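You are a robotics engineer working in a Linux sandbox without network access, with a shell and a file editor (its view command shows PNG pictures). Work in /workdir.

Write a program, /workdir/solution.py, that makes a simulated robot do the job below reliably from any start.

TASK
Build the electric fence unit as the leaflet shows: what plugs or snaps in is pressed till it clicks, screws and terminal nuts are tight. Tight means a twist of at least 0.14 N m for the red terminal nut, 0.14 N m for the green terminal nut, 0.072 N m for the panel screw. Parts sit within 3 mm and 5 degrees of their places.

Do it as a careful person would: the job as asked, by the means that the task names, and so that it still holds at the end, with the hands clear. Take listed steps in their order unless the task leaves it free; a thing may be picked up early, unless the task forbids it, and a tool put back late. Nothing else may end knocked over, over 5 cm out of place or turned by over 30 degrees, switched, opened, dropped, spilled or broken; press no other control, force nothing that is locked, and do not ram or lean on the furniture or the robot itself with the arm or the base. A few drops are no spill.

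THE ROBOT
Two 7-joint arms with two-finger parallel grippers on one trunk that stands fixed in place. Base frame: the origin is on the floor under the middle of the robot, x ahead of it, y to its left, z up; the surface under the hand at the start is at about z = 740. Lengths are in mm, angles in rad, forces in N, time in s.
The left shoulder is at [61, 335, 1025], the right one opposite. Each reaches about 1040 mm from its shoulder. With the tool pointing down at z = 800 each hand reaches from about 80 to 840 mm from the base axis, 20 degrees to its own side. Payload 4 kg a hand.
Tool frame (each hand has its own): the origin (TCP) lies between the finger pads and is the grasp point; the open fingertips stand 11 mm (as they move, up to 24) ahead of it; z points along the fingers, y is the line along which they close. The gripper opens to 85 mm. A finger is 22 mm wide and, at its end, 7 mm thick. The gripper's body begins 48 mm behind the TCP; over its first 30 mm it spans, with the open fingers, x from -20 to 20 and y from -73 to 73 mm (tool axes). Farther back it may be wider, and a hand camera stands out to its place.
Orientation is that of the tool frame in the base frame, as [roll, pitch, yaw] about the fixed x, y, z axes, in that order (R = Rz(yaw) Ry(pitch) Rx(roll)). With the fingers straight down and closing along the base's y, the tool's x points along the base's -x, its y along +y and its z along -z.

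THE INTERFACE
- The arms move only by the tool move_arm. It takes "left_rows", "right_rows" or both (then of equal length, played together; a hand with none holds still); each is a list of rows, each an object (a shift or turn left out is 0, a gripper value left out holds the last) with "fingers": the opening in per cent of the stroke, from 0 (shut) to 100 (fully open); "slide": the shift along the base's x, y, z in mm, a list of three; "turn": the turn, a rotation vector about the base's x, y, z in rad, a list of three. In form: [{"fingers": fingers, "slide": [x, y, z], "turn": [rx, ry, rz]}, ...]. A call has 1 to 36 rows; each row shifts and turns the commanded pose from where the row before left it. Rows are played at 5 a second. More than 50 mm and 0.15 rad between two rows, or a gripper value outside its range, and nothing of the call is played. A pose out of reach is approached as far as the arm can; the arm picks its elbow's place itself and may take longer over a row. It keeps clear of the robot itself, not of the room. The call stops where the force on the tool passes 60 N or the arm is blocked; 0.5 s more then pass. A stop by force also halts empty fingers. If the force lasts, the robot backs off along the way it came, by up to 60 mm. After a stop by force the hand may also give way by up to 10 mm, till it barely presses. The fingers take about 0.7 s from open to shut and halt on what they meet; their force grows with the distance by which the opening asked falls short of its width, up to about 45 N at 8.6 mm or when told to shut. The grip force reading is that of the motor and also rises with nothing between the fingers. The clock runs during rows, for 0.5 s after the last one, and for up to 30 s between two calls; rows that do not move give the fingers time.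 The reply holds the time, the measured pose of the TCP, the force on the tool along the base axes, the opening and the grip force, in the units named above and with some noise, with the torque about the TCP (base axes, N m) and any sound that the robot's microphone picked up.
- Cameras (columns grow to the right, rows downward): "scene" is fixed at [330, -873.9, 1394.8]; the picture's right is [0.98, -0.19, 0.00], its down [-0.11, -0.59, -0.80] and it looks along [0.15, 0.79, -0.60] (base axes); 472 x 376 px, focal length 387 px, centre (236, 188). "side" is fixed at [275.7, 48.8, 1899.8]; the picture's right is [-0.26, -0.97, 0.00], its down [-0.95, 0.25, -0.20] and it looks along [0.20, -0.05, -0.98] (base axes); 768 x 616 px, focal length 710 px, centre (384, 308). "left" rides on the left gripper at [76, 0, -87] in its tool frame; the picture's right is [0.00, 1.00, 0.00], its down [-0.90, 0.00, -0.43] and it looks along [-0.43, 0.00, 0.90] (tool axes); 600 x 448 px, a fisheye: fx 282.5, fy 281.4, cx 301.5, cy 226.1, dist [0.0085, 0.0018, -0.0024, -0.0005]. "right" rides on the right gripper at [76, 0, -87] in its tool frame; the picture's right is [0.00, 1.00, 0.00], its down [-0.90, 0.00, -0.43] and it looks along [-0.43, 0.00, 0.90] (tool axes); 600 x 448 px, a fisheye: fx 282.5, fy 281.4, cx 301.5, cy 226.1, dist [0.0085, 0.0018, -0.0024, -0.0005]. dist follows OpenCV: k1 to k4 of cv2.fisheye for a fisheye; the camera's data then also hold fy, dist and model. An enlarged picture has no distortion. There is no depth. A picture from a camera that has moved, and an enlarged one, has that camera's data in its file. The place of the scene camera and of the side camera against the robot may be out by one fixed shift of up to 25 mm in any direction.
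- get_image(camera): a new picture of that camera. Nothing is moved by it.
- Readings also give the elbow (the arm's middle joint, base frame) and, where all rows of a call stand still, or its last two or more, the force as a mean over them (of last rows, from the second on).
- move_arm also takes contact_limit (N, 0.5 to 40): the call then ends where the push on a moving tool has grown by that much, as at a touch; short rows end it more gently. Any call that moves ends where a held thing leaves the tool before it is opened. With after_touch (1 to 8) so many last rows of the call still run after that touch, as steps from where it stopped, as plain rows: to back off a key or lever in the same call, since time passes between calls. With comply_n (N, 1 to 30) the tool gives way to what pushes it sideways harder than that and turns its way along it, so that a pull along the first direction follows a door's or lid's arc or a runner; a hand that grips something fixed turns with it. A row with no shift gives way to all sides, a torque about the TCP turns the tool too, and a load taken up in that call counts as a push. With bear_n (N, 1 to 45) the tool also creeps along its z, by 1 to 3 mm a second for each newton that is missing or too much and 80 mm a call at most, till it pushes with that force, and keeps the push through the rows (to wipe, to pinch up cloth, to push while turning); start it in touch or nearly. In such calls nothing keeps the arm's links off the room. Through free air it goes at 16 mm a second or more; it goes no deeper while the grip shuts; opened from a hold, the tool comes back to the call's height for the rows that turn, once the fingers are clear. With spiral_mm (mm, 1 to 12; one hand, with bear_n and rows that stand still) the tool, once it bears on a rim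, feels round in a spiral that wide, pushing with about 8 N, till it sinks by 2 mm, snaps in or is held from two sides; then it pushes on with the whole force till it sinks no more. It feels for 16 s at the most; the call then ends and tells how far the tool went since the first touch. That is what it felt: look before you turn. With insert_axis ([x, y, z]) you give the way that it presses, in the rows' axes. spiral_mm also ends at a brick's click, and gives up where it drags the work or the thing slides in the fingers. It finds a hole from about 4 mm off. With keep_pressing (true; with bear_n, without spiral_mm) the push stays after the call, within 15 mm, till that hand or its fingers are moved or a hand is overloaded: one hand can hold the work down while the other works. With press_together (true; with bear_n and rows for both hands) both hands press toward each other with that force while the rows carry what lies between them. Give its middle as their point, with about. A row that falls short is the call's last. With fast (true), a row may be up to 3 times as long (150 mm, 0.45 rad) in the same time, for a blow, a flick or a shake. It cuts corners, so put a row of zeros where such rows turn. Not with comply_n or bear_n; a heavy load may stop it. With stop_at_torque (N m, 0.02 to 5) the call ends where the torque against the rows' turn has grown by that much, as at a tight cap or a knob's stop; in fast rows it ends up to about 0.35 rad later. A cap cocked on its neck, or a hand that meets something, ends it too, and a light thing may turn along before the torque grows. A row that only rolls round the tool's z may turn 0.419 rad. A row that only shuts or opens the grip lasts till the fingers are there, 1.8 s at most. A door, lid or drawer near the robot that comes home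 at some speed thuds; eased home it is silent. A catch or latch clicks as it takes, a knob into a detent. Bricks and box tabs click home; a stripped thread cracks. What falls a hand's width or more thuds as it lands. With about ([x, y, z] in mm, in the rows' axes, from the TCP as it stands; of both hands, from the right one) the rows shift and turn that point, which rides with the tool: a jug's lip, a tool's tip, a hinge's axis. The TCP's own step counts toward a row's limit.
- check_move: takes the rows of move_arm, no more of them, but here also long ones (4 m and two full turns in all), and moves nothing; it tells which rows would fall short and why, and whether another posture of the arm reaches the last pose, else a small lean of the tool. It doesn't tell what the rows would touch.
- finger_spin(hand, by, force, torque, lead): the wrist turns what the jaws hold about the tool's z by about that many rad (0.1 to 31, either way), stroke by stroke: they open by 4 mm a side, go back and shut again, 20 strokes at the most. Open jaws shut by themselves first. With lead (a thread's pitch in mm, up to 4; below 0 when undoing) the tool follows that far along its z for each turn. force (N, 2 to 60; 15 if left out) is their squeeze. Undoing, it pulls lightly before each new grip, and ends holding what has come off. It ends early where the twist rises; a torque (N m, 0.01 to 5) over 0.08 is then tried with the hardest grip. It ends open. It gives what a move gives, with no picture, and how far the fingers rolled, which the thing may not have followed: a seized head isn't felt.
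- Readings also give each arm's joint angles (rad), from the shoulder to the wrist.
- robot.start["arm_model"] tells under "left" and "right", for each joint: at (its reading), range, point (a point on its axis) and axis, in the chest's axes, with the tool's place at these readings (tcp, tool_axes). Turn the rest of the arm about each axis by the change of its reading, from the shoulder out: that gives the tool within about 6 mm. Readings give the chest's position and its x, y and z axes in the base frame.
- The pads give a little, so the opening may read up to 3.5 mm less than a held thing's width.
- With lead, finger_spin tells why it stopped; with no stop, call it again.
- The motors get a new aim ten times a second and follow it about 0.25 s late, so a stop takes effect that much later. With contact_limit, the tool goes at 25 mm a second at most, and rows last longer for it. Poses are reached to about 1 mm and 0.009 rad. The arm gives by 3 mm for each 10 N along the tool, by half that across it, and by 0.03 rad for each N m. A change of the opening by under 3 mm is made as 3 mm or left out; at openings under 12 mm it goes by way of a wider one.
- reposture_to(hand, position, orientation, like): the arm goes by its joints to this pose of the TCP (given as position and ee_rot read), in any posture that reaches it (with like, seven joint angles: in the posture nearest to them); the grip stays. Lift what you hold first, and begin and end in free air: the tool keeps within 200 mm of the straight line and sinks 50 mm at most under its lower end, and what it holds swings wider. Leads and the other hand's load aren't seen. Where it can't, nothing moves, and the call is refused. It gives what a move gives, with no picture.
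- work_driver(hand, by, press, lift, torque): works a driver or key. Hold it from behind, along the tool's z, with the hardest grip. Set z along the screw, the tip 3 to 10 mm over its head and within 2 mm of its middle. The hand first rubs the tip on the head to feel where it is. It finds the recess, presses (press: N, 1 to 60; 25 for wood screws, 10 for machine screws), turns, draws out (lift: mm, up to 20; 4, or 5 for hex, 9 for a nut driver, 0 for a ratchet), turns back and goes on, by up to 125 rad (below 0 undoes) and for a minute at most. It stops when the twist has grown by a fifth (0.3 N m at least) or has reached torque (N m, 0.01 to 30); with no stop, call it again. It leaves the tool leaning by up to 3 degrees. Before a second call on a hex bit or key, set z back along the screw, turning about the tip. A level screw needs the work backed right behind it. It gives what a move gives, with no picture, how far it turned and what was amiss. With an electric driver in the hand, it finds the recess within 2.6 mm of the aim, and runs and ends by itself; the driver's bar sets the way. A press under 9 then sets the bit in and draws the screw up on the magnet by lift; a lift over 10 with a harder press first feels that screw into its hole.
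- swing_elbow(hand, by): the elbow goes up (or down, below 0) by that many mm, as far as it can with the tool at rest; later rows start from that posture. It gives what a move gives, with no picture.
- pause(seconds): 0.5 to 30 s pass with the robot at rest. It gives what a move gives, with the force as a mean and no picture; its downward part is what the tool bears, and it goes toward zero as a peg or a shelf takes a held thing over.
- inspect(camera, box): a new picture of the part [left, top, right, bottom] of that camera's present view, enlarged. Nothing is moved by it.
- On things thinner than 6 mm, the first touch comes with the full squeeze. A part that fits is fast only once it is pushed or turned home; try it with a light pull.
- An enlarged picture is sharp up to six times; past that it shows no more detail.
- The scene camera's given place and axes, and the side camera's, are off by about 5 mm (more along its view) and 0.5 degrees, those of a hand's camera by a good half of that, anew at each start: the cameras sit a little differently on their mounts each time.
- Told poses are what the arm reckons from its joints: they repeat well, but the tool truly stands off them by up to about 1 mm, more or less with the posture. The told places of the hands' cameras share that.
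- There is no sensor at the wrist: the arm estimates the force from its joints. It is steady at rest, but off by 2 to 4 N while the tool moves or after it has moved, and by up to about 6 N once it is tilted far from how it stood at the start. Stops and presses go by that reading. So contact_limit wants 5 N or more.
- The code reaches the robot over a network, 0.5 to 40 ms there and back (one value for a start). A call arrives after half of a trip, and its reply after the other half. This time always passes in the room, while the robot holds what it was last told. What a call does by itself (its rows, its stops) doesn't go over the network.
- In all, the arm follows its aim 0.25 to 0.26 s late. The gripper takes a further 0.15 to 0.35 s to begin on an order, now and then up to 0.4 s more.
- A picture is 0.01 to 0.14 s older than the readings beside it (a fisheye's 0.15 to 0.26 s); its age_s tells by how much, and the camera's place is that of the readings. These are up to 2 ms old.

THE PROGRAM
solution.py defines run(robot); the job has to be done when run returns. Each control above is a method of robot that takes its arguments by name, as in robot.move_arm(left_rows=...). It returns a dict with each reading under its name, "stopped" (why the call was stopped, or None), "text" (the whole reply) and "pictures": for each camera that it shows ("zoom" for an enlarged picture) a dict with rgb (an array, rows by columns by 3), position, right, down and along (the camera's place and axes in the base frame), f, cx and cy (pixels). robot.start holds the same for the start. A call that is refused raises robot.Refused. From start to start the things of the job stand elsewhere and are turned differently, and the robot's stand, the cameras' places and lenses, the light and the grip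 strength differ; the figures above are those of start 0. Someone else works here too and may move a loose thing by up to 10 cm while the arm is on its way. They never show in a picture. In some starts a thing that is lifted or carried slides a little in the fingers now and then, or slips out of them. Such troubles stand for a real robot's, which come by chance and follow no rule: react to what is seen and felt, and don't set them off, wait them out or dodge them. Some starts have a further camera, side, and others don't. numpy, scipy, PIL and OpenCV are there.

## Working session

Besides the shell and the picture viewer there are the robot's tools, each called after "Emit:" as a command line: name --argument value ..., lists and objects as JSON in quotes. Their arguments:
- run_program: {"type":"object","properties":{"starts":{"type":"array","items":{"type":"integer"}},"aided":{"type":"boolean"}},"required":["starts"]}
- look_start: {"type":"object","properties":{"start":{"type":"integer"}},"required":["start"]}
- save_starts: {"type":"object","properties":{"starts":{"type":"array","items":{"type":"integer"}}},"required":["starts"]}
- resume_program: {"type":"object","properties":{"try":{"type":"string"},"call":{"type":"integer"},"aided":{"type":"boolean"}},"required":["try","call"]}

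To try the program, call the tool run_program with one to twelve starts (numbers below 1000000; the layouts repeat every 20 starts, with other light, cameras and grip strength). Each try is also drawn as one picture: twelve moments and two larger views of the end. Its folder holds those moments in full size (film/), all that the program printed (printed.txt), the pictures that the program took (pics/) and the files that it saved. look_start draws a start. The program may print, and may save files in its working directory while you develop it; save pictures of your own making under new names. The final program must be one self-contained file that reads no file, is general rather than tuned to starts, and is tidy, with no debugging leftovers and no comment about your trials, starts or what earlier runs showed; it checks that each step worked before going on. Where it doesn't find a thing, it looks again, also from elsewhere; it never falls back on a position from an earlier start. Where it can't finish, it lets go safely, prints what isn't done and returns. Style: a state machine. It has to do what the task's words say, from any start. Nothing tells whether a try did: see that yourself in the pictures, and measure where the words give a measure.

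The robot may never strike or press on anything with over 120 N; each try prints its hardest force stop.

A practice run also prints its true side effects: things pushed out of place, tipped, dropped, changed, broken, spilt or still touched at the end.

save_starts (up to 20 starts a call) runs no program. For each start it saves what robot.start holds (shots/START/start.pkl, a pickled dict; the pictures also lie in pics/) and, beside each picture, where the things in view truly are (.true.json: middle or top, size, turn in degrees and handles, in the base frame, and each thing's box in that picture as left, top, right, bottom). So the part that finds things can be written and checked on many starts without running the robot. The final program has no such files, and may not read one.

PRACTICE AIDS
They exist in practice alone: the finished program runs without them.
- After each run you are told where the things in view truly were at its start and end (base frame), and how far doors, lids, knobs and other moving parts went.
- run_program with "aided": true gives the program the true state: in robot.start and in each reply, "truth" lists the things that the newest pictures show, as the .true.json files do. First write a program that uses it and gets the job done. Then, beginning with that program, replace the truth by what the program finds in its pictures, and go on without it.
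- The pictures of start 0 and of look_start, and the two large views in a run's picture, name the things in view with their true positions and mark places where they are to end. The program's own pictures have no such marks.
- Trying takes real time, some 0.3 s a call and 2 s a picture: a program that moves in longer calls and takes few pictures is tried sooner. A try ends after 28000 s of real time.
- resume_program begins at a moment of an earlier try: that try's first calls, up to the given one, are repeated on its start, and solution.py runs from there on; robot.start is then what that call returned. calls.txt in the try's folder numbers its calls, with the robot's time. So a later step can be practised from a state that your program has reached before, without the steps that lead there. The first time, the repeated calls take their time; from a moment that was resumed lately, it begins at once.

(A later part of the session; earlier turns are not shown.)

View /workdir/pics/m.png

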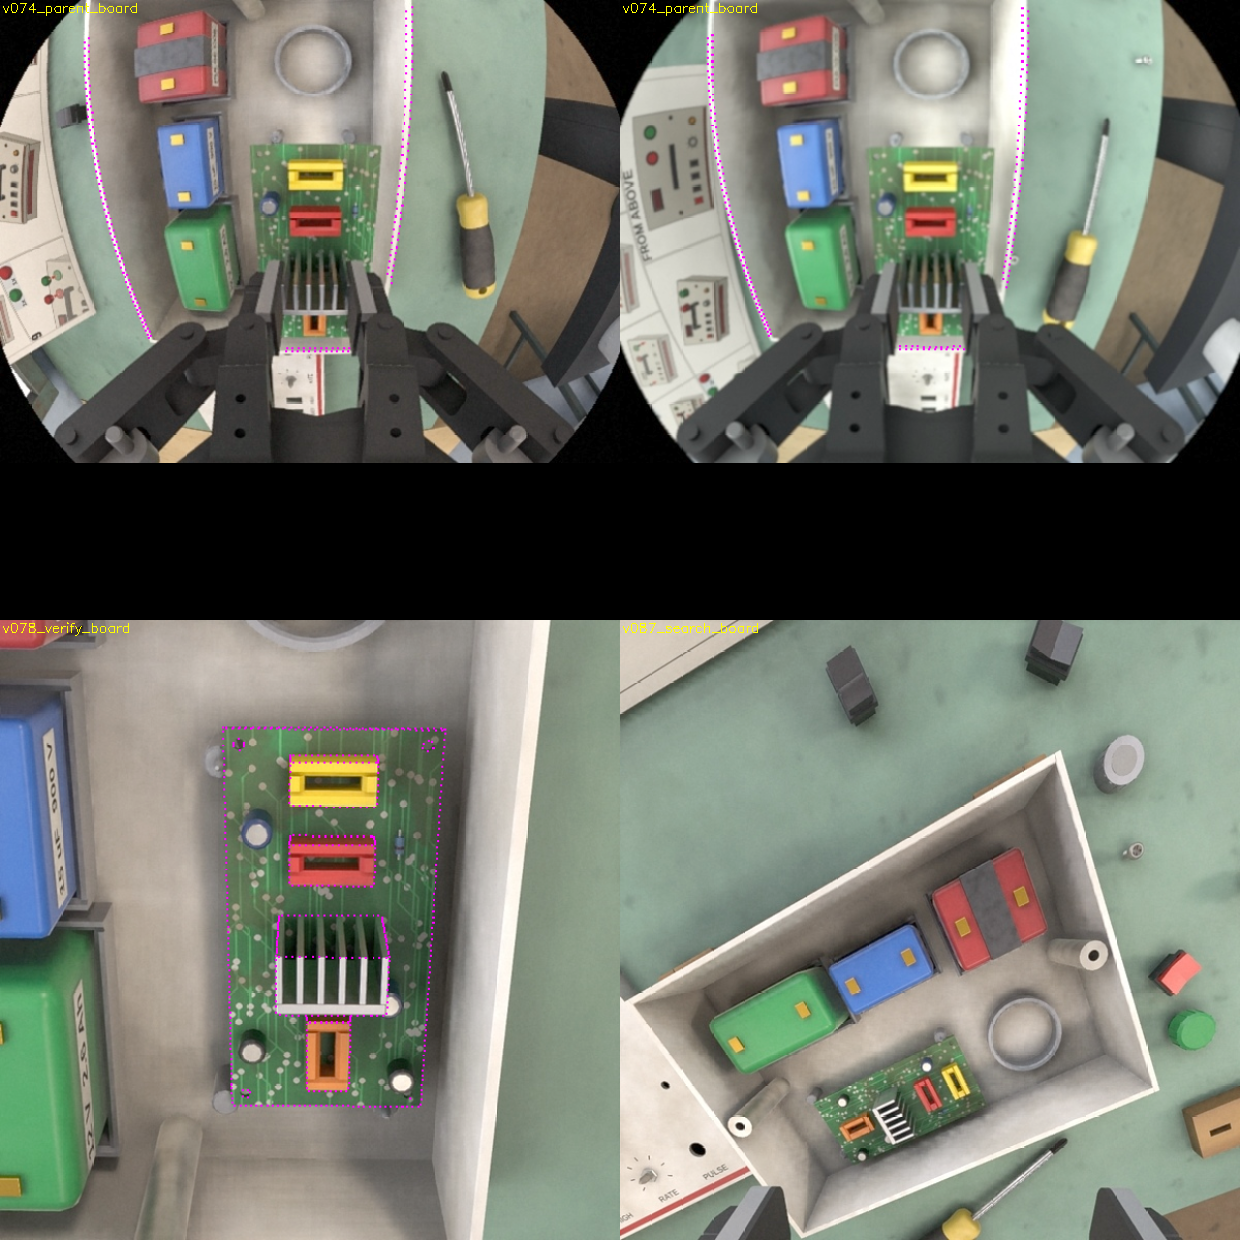

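```bash
cd /workdir; L() { grep -v "^      ~" runs/028_start$1/log.txt | grep -vE "holds|== (prepare|secure|release|take|carry|align|insert|approach)"; }; echo ---72; L 72 | sed -n '/== choose board/,$p' | cut -c1-150 | head -90 | grep -v "rest " | head -75
```

```text
---72
246 == choose board [real 625 cpu 54 MB 514]
246 == sight board
250   sight [ 0.34  0.55 -0.33] 0.2 lean 0 0.67
250   plan left direct cost 0.6 grasp 0.0 28 lean [0.02 0.08 0.  ] [0. 0. 0.]
254   hover [ 0.13  0.11 -0.2 ] 0.1 0.63
269   in hand [-0.4 -0.1 -0.1] raw -0.2 [ 0.03 -0.09 -0.17] 0.84 0.84
269   parent [ 0.21 -3.14 -0.31] 0.06 0.87
277   touch 6.0 False
296   pressed 2.5 -1.4 0 [-1.17 -2.1  -1.41]
300 == verify board
301   parent [-0.19  4.14 -0.22] 0.03 0.86
301   verify board [-0.32 -1.65  0.57] [ 0.27 -0.85  1.38] 0.31
305   parent [ 0.    0.27 -0.1 ] -0.05 0.88
305   verify board [ 1.32 -5.67 -0.05] [-0.22 -0.05 -2.31] 0.32
308   parent [-0.11 -0.22 -0.09] 0.05 0.86
308   verify board [ 0.49 -1.67 -2.84] [-0.07 -0.07  0.  ] 0.37
308 == choose siren [real 712 cpu 56 MB 514]
308 == sight siren
315   sight [ 0.23 -0.17 -0.53] -0.0 lean 1 0.89
315   plan right direct cost 4.6 grasp 0.8 41.8 lean [-0.11 -5.51  0.  ] [-1.55 -5.8   0.  ]
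320   hover [ 0.2  -0.35 -0.32] 0.0 0.8
334   in hand [ 0.16  0.39 -0.07] raw -0.2 [ 0.68 -0.01  0.33] 0.94 0.94
334   parent [-0.53 -0.75 -0.49] -0.1 0.93
344   touch -0.2 True
347 == verify siren
348   parent [-0.17 -0.22 -0.38] -0.1 0.81
348   verify siren [-0.18 -0.21 -0.91] [0.16 0.16 0.  ] 0.93
348 == choose relay [real 766 cpu 61 MB 514]
348 == sight relay
351   sight [ 0.54 -0.4   0.1 ] -0.2 lean 0 0.9
351 == orient relay
355   blade 9.2
355   plan right direct cost 2.8 grasp 0.0 22 lean [-9.07 -7.72  0.  ] [12.   -0.02  0.  ]
358   hover [ 0.06 -0.46 -0.45] 0.2 1.0
374   in hand [ 0.36 -0.25 -0.22] raw -1.2 [ 0.69 -0.11 -0.08] 1.0 0.99
374   parent [-0.4  -6.69  0.06] -0.52 0.39
380   touch -3.9 True
383   pressed 0 -9.4 0 [ 3.2   2.32 -9.45]
386 == push relay
402   top felt -2.6
404   pushed -10.2 0
405   plan left via [502. 502.] tilt 0 cost 5.0 grasp 3.8 26.5 lean [5.81 1.5  0.  ] [-1.55  5.8   0.  ]
418   hidden 0.41
436   in hand [2.6  2.47 6.65] raw 7.0 [0.97 1.48 2.73] 0.17 0.12
439   touch -2.1 True
441 == sight relay
443   sight [-5.44  1.79  0.01] 15.2 lean 0 0.0
443 SETBACK the relay is no longer where it was
443 == recover relay
446 == search relay
452 sighting relay [508.03 480.84 750.51] 90 0.51 doubt 0.0 
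452 stock relay [512.39 467.01 750.47] 107 90 0.51
452 sighting relay [503.63 483.19 750.55] 90 0.5 doubt 0.0 taken
452 sighting relay [505.92 487.56 750.51] 90 0.49 doubt 0.0 taken
452 == choose relay [real 898 cpu 75 MB 514]
452 == sight relay
465   sight [-0.08  0.12  0.48] 0.4 lean 91 0.72
465   plan left via [502. 462.] tilt 0 cost 13.7 grasp 1.5 22.0 lean [-44.05 -13.43   0.  ] [ 31.82 -31.82   0.  ]
477   hover [ 0.21 -0.26 -0.04] -0.2 0.42
489   in hand [ 0.37  0.23 -0.48] raw -2.4 [-0.3   0.12 -0.16] 0.95 1.0
495   touch -2.9 True
497 == sight relay
```

```bash
cd /workdir; echo ---74;  sed -n '/== choose red fuse/,$p' runs/028_start74/log.txt | cut -c1-230 | grep -v "rest " | head -64 | tail -54
```

```text
---74
      ~520.9 r [ 514.3 -280.6  823.9] F [-0.5 -0.8 -0.1] w 26.8 tw 1.5 q [-0.5  0.9 -1.   1.8  0.9  1.   0.7] {'stops so far': 3}
      ~522.2 r [ 514.6 -280.8  823.4] F [-0.8 -0.8 -0.3] w 26.8 tw 1.5 q [-0.5  0.9 -1.   1.8  0.9  1.   0.7] {'stops so far': 3}
      ~523.6 r [ 514.3 -280.6  823.2] F [-1.1 -0.3  0.5] w 26.8 tw 1.5 q [-0.5  0.9 -1.   1.8  0.9  1.   0.7] {'stops so far': 3}
      ~526.3 r [ 514.9 -280.1  784.3] F [-1.6  0.1  0.2] w 26.8 tw 1.5 q [-0.4  0.9 -0.9  1.8  0.9  0.9  0.7] {'stops so far': 3}
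526 == take red fuse
      ~527.5 r [ 514.9 -280.1  784.4] F [-1.6  0.   0.5] w 18.8 tw 1.5 q [-0.4  0.9 -0.9  1.8  0.9  0.9  0.7] {'stops so far': 3}
      ~528.6 r [ 514.4 -280.5  803.9] F [-1.  -0.6  0. ] w 18.8 tw 1.5 q [-0.5  0.9 -1.   1.8  0.9  1.   0.7] {'stops so far': 3}
529 == carry red fuse
      ~529.9 r [ 514.5 -280.7  870.4] F [-0.8 -1.2  0.3] w 18.8 tw 1.5 q [-0.5  0.8 -1.   1.7  0.8  1.1  0.8] {'stops so far': 3}
      ~532.8 r [650.4 -41.4 869. ] F [-2.6 -1.5  1.5] w 18.8 tw 1.1 q [ 0.2  1.1 -0.9  0.8  0.8  1.4  0.8] {'stops so far': 3}
      ~534.5 r [651.  -41.3 843.2] F [-2.4 -0.8  0.2] w 18.8 tw 1.1 q [ 0.2  1.2 -0.9  0.8  0.8  1.4  0.8] {'stops so far': 3}
534 == align red fuse
      ~535.3 r [651.  -41.3 843.1] F [-2.5 -0.9  0.2] w 18.8 tw 1.1 q [ 0.2  1.2 -0.9  0.8  0.8  1.4  0.8] {'stops so far': 3}
535   in hand [ 0.51 -0.06 -0.17] raw -0.9 [ 0.4   0.09 -0.24] 0.95 0.94
535   parent [ 0.17  0.13 -0.56] 0.21 0.9
      ~537.4 r [649.4 -40.7 842.5] F [-1.8  0.4 -0.2] w 18.8 tw 1.1 q [ 0.2  1.2 -0.9  0.8  0.8  1.4  0.8] {'stops so far': 3}
      ~538.8 r [650.3 -40.6 843.9] F [-2.1 -0.4  0.2] w 18.8 tw 1.1 q [ 0.2  1.2 -0.9  0.8  0.8  1.4  0.8] {'stops so far': 3}
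      ~540.1 r [650.1 -41.8 842.6] F [-2.9  0.2  0.7] w 18.8 tw 1.1 q [ 0.2  1.2 -0.9  0.9  0.8  1.4  0.8] {'stops so far': 3}
540 == insert red fuse
      ~543.7 r [651.  -40.9 813.4] F [-1.7  0.3  1.2] w 18.8 tw 1.1 q [ 0.2  1.2 -0.9  0.9  0.8  1.4  0.8] {'stopped': "stopped in row 15 (right hand): the force on the tool changed by as much as was asked; the commanded pose now 
544   touch 5.6 False
      ~556.2 r [648.2 -36.7 808.8] F [-3.9 -0.7  1.9] w 18.8 tw 1.1 q [ 0.2  1.2 -0.9  0.9  0.8  1.3  0.7] {'stopped': 'stopped in row 6 (right hand): it sank and bears again, or is held from two sides; the commanded pose is now t
      ~558.0 r [649.3 -35.7 806.9] F [-10.7  -3.9  26.9] w 18.8 tw 1.1 q [ 0.2  1.2 -0.9  0.9  0.8  1.3  0.7] {'stops so far': 3}
      ~559.7 r [649.5 -34.5 805. ] F [-13.9  -5.   35.6] w 18.8 tw 1.1 q [ 0.2  1.2 -0.8  0.9  0.8  1.3  0.7] {'stops so far': 3}
560   pressed 2.5 -2.8 0 [-0.6   6.52 -2.76]
560 == release red fuse
      ~561.8 r [650.  -34.2 806.9] F [-3.6 -0.3 -0.6] w 24.0 tw 1.1 q [ 0.2  1.2 -0.8  0.9  0.8  1.3  0.7] {'stops so far': 3}
      ~563.2 r [648.6 -37.  818.8] F [-1.9 -1.9 -0.5] w 24.0 tw 1.1 q [ 0.2  1.2 -0.8  0.9  0.8  1.3  0.8] {'stops so far': 3}
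563 == secure red fuse
563 == push red fuse
      ~564.0 r [648.3 -36.5 834. ] F [-2.4 -2.1 -0.5] w 24.0 tw 1.1 q [ 0.2  1.1 -0.8  0.9  0.8  1.3  0.8] {'stops so far': 3}
      ~565.2 r [650.5 -36.2 842.5] F [-2.5 -1.1 -0.3] w 0.0 tw 1.0 q [ 0.2  1.1 -0.8  0.8  0.7  1.4  0.7] {'stops so far': 3}
      ~566.5 r [649.9 -35.9 842.6] F [-2.3 -1.5  0.9] w 0.0 tw 1.0 q [ 0.2  1.1 -0.8  0.8  0.7  1.4  0.7] {'stops so far': 3}
      ~570.3 r [651.  -36.5 815.4] F [-1.7 -3.6  3.9] w 0.0 tw 1.0 q [ 0.2  1.2 -0.8  0.8  0.8  1.4  0.7] {'stops so far': 3}
570   top felt -1.9
      ~572.0 r [652.9 -38.8 812.4] F [-11.1 -11.5  32. ] w 0.0 tw 1.0 q [ 0.2  1.2 -0.8  0.9  0.8  1.3  0.7] {'stops so far': 3}
572   pushed -4.9 0
      ~573.2 r [650.  -35.  819.6] F [-1.8 -1.3  0.1] w 0.0 tw 1.0 q [ 0.2  1.2 -0.8  0.8  0.7  1.4  0.7] {'stops so far': 3}
573 == prepare red fuse
573   holds 4 54 4
573   plan right direct cost 10.5 grasp 2.0 19 lean [-12.    -0.04   0.  ] [-12.    -0.04   0.  ]
573 == approach red fuse
      ~574.1 r [650.5 -35.3 834.8] F [0.1 0.1 0.1] w 0.0 tw 1.0 q [ 0.2  1.2 -0.8  0.8  0.7  1.4  0.7] {'stops so far': 3}
      ~575.5 r [649.5 -36.5 842.6] F [-1.1 -0.3  0.4] w 26.8 tw 1.0 q [ 0.4  1.2 -0.7  0.6  0.8  1.6  0.8] {'stops so far': 3}
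576   hidden 0.41
      ~576.9 r [650.8 -37.5 842.6] F [-2.4  0.5  0.1] w 26.8 tw 1.0 q [ 0.4  1.2 -0.7  0.6  0.8  1.6  0.8] {'stops so far': 3}
      ~578.3 r [649.6 -36.3 842.8] F [-2.4  0.5  0.3] w 26.8 tw 1.0 q [ 0.4  1.2 -0.7  0.6  0.8  1.6  0.8] {'stops so far': 3}
      ~579.6 r [650.6 -37.8 842.2] F [-1.6  0.2 -0.1] w 26.8 tw 1.0 q [ 0.4  1.2 -0.7  0.6  0.8  1.6  0.8] {'stops so far': 3}
      ~582.4 r [649.6 -36.7 805.3] F [-1.1  0.5  0.6] w 26.8 tw 1.0 q [ 0.4  1.2 -0.7  0.7  0.8  1.5  0.8] {'stops so far': 3}
582 == take red fuse
      ~583.5 r [649.6 -36.7 805.2] F [-1.2  0.3  0.4] w 18.8 tw 1.0 q [ 0.4  1.2 -0.7  0.7  0.8  1.5  0.8] {'stops so far': 3}
      ~584.7 r [649.1 -35.6 825.5] F [-1.1  0.5 -0.5] w 18.8 tw 1.0 q [ 0.4  1.2 -0.7  0.6  0.8  1.6  0.8] {'stops so far': 3}
585 == carry red fuse
      ~585.5 r [649.2 -36.4 835.9] F [-1.3  0.3 -0.1] w 18.8 tw 1.0 q [ 0.4  1.2 -0.7  0.6  0.8  1.6  0.8] {'stops so far': 3}
```

```bash
cd /workdir; n=$(grep -n "SETBACK" runs/028_start74/log.txt | head -1 | cut -d: -f1); sed -n "$((n-14)),$((n+32))p" runs/028_start74/log.txt | sed -E "s/; the commanded pose.*//; s/\{'stops so far.*//" | cut -c1-200; for s in 66 74 71 72 77 78 81 82 69 68; do echo -n "$s: "; grep -v "^      ~" runs/028_start$s/log.txt | awk '/== insert/{k=$4 $5} /touch/{if(k~/relay|fuse|board/)printf "%s t%s ",substr(k,1,4),$3} /pressed/{if(k~/relay|fuse|board/){$1="";$2=""; printf "%s; ",$0}}' | tr -s ' '; echo; done
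```

```text
133   holds 18 138 4
133   plan right direct cost 12.9 grasp 1.6 44 lean [-12.62 -27.01   0.  ] [30.    0.04  0.  ]
133 == approach transformer
      ~136.0 r [ 882.4 -519.8  845.3] F [ 0.1 -0.8  1.6] w 52.4 tw -0.3 q [-0.3  1.2 -0.4  0.6  0.6  0.9 -0.5] 
136   hover [-0.17 -0.36  0.24] 0.0 0.93
      ~137.6 r [ 882.3 -519.8  845.5] F [ 0.  -1.   1.7] w 52.4 tw -0.3 q [-0.3  1.2 -0.4  0.6  0.6  0.9 -0.5] 
      ~138.9 r [ 882.9 -520.5  845.1] F [-1.5 -0.4  1.7] w 52.4 tw -0.3 q [-0.3  1.2 -0.4  0.6  0.6  0.9 -0.5] 
      ~140.3 r [ 881.9 -520.1  845.5] F [-0.3 -0.4  1.3] w 52.4 tw -0.3 q [-0.3  1.2 -0.4  0.6  0.6  0.9 -0.5] 
      ~143.2 r [ 882.1 -519.9  800.9] F [-0.1 -1.8  1.7] w 52.0 tw -0.3 q [-0.3  1.2 -0.3  0.7  0.6  0.8 -0.5] 
143 == take transformer
      ~145.1 r [ 881.9 -519.8  800.6] F [ 0.  -1.8  1.8] w 44.0 tw -0.3 q [-0.3  1.2 -0.3  0.7  0.6  0.8 -0.5] 
      ~147.0 r [ 881.6 -519.7  818.9] F [-0.9 -0.1 -4.6] w 44.0 tw -0.3 q [-0.3  1.2 -0.4  0.6  0.6  0.8 -0.5] 
147 == carry transformer
      ~148.8 r [ 872.6 -516.5  849. ] F [-1.2 -0.2 -4.2] w 44.0 tw -0.3 q [-0.3  1.2 -0.4  0.5  0.5  1.  -0.4] {'stopped': 'stopped in row 3 (right hand): the arm was blocked
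149 SETBACK the right hand was stopped: stopped in row 3 (right hand): the arm was blocked
149 == recover transformer
      ~150.2 r [ 873.8 -517.7  857. ] F [-0.3  1.  -4.4] w 44.0 tw -0.3 q [-0.3  1.2 -0.4  0.5  0.5  1.  -0.4] 
150 == put_back transformer
      ~152.3 r [ 885.8 -522.1  845. ] F [-2.2 -1.8 -6.6] w 44.0 tw -0.3 q [-0.3  1.2 -0.3  0.6  0.6  0.9 -0.5] 
      ~154.4 r [ 881.3 -519.2  842.3] F [-0.4 -2.2 -3.9] w 44.0 tw -0.3 q [-0.3  1.2 -0.3  0.6  0.6  0.9 -0.5] 
      ~155.8 r [ 882.9 -520.4  845.7] F [-1.9 -1.1 -3.6] w 44.0 tw -0.3 q [-0.3  1.2 -0.3  0.6  0.6  0.9 -0.5] 
      ~157.1 r [ 882.7 -519.4  845.1] F [-1.  -2.  -3.8] w 44.0 tw -0.3 q [-0.3  1.2 -0.3  0.6  0.6  0.9 -0.5] 
      ~161.2 r [ 882.5 -520.2  800.7] F [-0.5 -2.3 -3.2] w 44.0 tw -0.3 q [-0.3  1.2 -0.3  0.7  0.6  0.8 -0.5] 
      ~162.3 r [ 882.5 -520.5  800.2] F [-1.2 -1.8 -0.4] w 49.6 tw -0.3 q [-0.3  1.2 -0.3  0.7  0.6  0.8 -0.5] 
      ~163.5 r [ 881.9 -520.7  829.5] F [-0.6 -0.9 -1.2] w 49.6 tw -0.3 q [-0.3  1.2 -0.3  0.6  0.5  0.8 -0.5] 
164 == sight transformer
      ~164.9 r [ 881.9 -520.6  945. ] F [-2.5 -0.5 -0.3] w 49.6 tw -0.3 q [-0.2  1.1 -0.3  0.4  0.5  1.1 -0.4] 
      ~166.4 r [ 816.6 -506.7  945.2] F [-0.9  1.1  0.5] w 85.2 tw -0.0 q [-0.3  1.1 -0.4  0.4  0.4  1.4 -0.1] 
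      ~170.6 r [ 857.3 -467.2  841.5] F [-1.2 -1.2  1.4] w 85.2 tw 1.6 q [-0.1  1.3 -0.4  0.5  0.9  1.2  1.3] 
171     rest 0 score 0.84 edges 1080 z 1.1 worth 4.79
171     rest 0 score 0.58 edges 1081 z 0.7 worth 3.35
171     rest 0 score 0.44 edges 1081 z 0.5 worth 2.51
171     rest 0 score 0.19 edges 1297 z 0.6 worth 1.16
171     rest 90 score 0.39 edges 1074 z 0.8 worth 2.23
171     rest 90 score 0.34 edges 1137 z 0.8 worth 1.97
171     rest 90 score 0.28 edges 1107 z 0.0 worth 1.61
171     rest 90 score 0.21 edges 1095 z 0.6 worth 1.23
171     rest 90 score 0.25 edges 981 z 0.8 worth 1.43
171     rest 90 score 0.3 edges 967 z 0.7 worth 1.65
171     rest 90 score 0.17 edges 752 z 0.4 worth 0.91
171     rest 90 score 0.24 edges 962 z 0.5 worth 1.31
171     rest 180 score 0.65 edges 929 z 1.6 worth 3.48
171     rest 180 score 0.44 edges 936 z 0.6 worth 2.44
171     rest 180 score 0.38 edges 954 z 0.9 worth 2.09
171     rest 180 score 0.16 edges 644 z 0.7 worth 0.82
171   sight [ 0.5  -0.73  0.67] -179.4 lean 0 0.84
171 == prepare transformer
66: boar t6.2 2.5 -0.7 0 [-5.67 -1.93 -0.71]; 
74: boar t-0.5 boar t-0.3 0 -0.3 0 [ 0.11 0.15 -0.31]; rela t6.8 2.5 0.2 1 [0.49 1.53 0.23]; redf t5.6 2.5 -2.8 0 [-0.6 6.52 -2.76]; redf t-3.5 0 -9.2 0 [ 0.62 0.26 -9.18]; 
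71: boar t-0.5 0 -0.5 0 [ 0.03 -0.02 -0.49]; rela t6.6 2.5 -0.1 1 [ 0.91 2.34 -0.14]; redf t6.7 2.5 -0.6 1 [ 1.09 0.51 -0.56]; yell t5.9 2.5 -2.8 1 [-1.16 -0.2 -2.8 ]; 
72: boar t6.0 2.5 -1.4 0 [-1.17 -2.1 -1.41]; rela t-3.9 0 -9.4 0 [ 3.2 2.32 -9.45]; rela t-2.1 rela t-2.9 rela t-0.7 rela t-0.9 rela t-3.4 0 -10.8 0 [ 2.92 0.02 -10.76]; rela t8.9 rela t-2.8 0 -12.2 0 [ 1.24 -0.5 -12.22]; redf t5.0 2.5 -2.7 0 [-9.73 -2.76 -2.68]; 
77: boar t-0.4 0 -0.4 0 [ 0.66 -1.12 -0.45]; rela t-0.7 rela t6.2 2.5 -0.1 1 [ 0.83 0.57 -0.06]; redf t7.6 2.5 0.2 1 [ 0.76 -1.73 0.16]; yell t6.2 2.5 -4.4 1 [ 0.87 0.05 -4.43]; 
78: boar t-0.8 0 -0.9 0 [ 0.71 -0.23 -0.92]; rela t6.3 2.5 0.1 1 [0.45 1.44 0.08]; redf t5.6 2.5 -2.4 1 [ 0.87 2.02 -2.36]; yell t6.4 2.5 -2.3 1 [ 0.4 1.35 -2.28]; 
81: boar t-0.7 0 -0.8 0 [ 0.63 0.17 -0.8 ]; rela t8.8 2.5 1.8 1 [0.31 1.19 1.76]; redf t5.5 2.5 -2.6 1 [ 1.54 0.93 -2.65]; yell t6.1 2.5 -3.2 1 [-0.77 0.28 -3.21]; 
82: boar t5.7 2.5 -2.8 0 [ 2.72 -2.01 -2.76]; 
69: boar t-1.0 0 -1.1 0 [ 0.45 -0.18 -1.08]; rela t6.6 2.5 0.2 1 [-1.73 -0.28 0.23]; redf t6.0 2.5 -2.1 1 [ 0.47 1.33 -2.09]; yell t7.1 2.5 -2.5 1 [ 0.63 -0.27 -2.49]; 
68: boar t-0.5 0 -0.6 0 [ 0.53 -0.44 -0.57]; 
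```

```bash
cd /workdir && ls && wc -l src/*
```

```text
dev
old
pics
runs
shots
solution.py
src
start0
    11 src/s00_head.py
   175 src/s10_geometry.py
   137 src/s20_models.py
   111 src/s25_kit.py
   270 src/s30_view.py
   252 src/s40_arm.py
   215 src/s50_find.py
   191 src/s60_bench.py
   217 src/s70_plan.py
   519 src/s80_job.py
  2098 total
```

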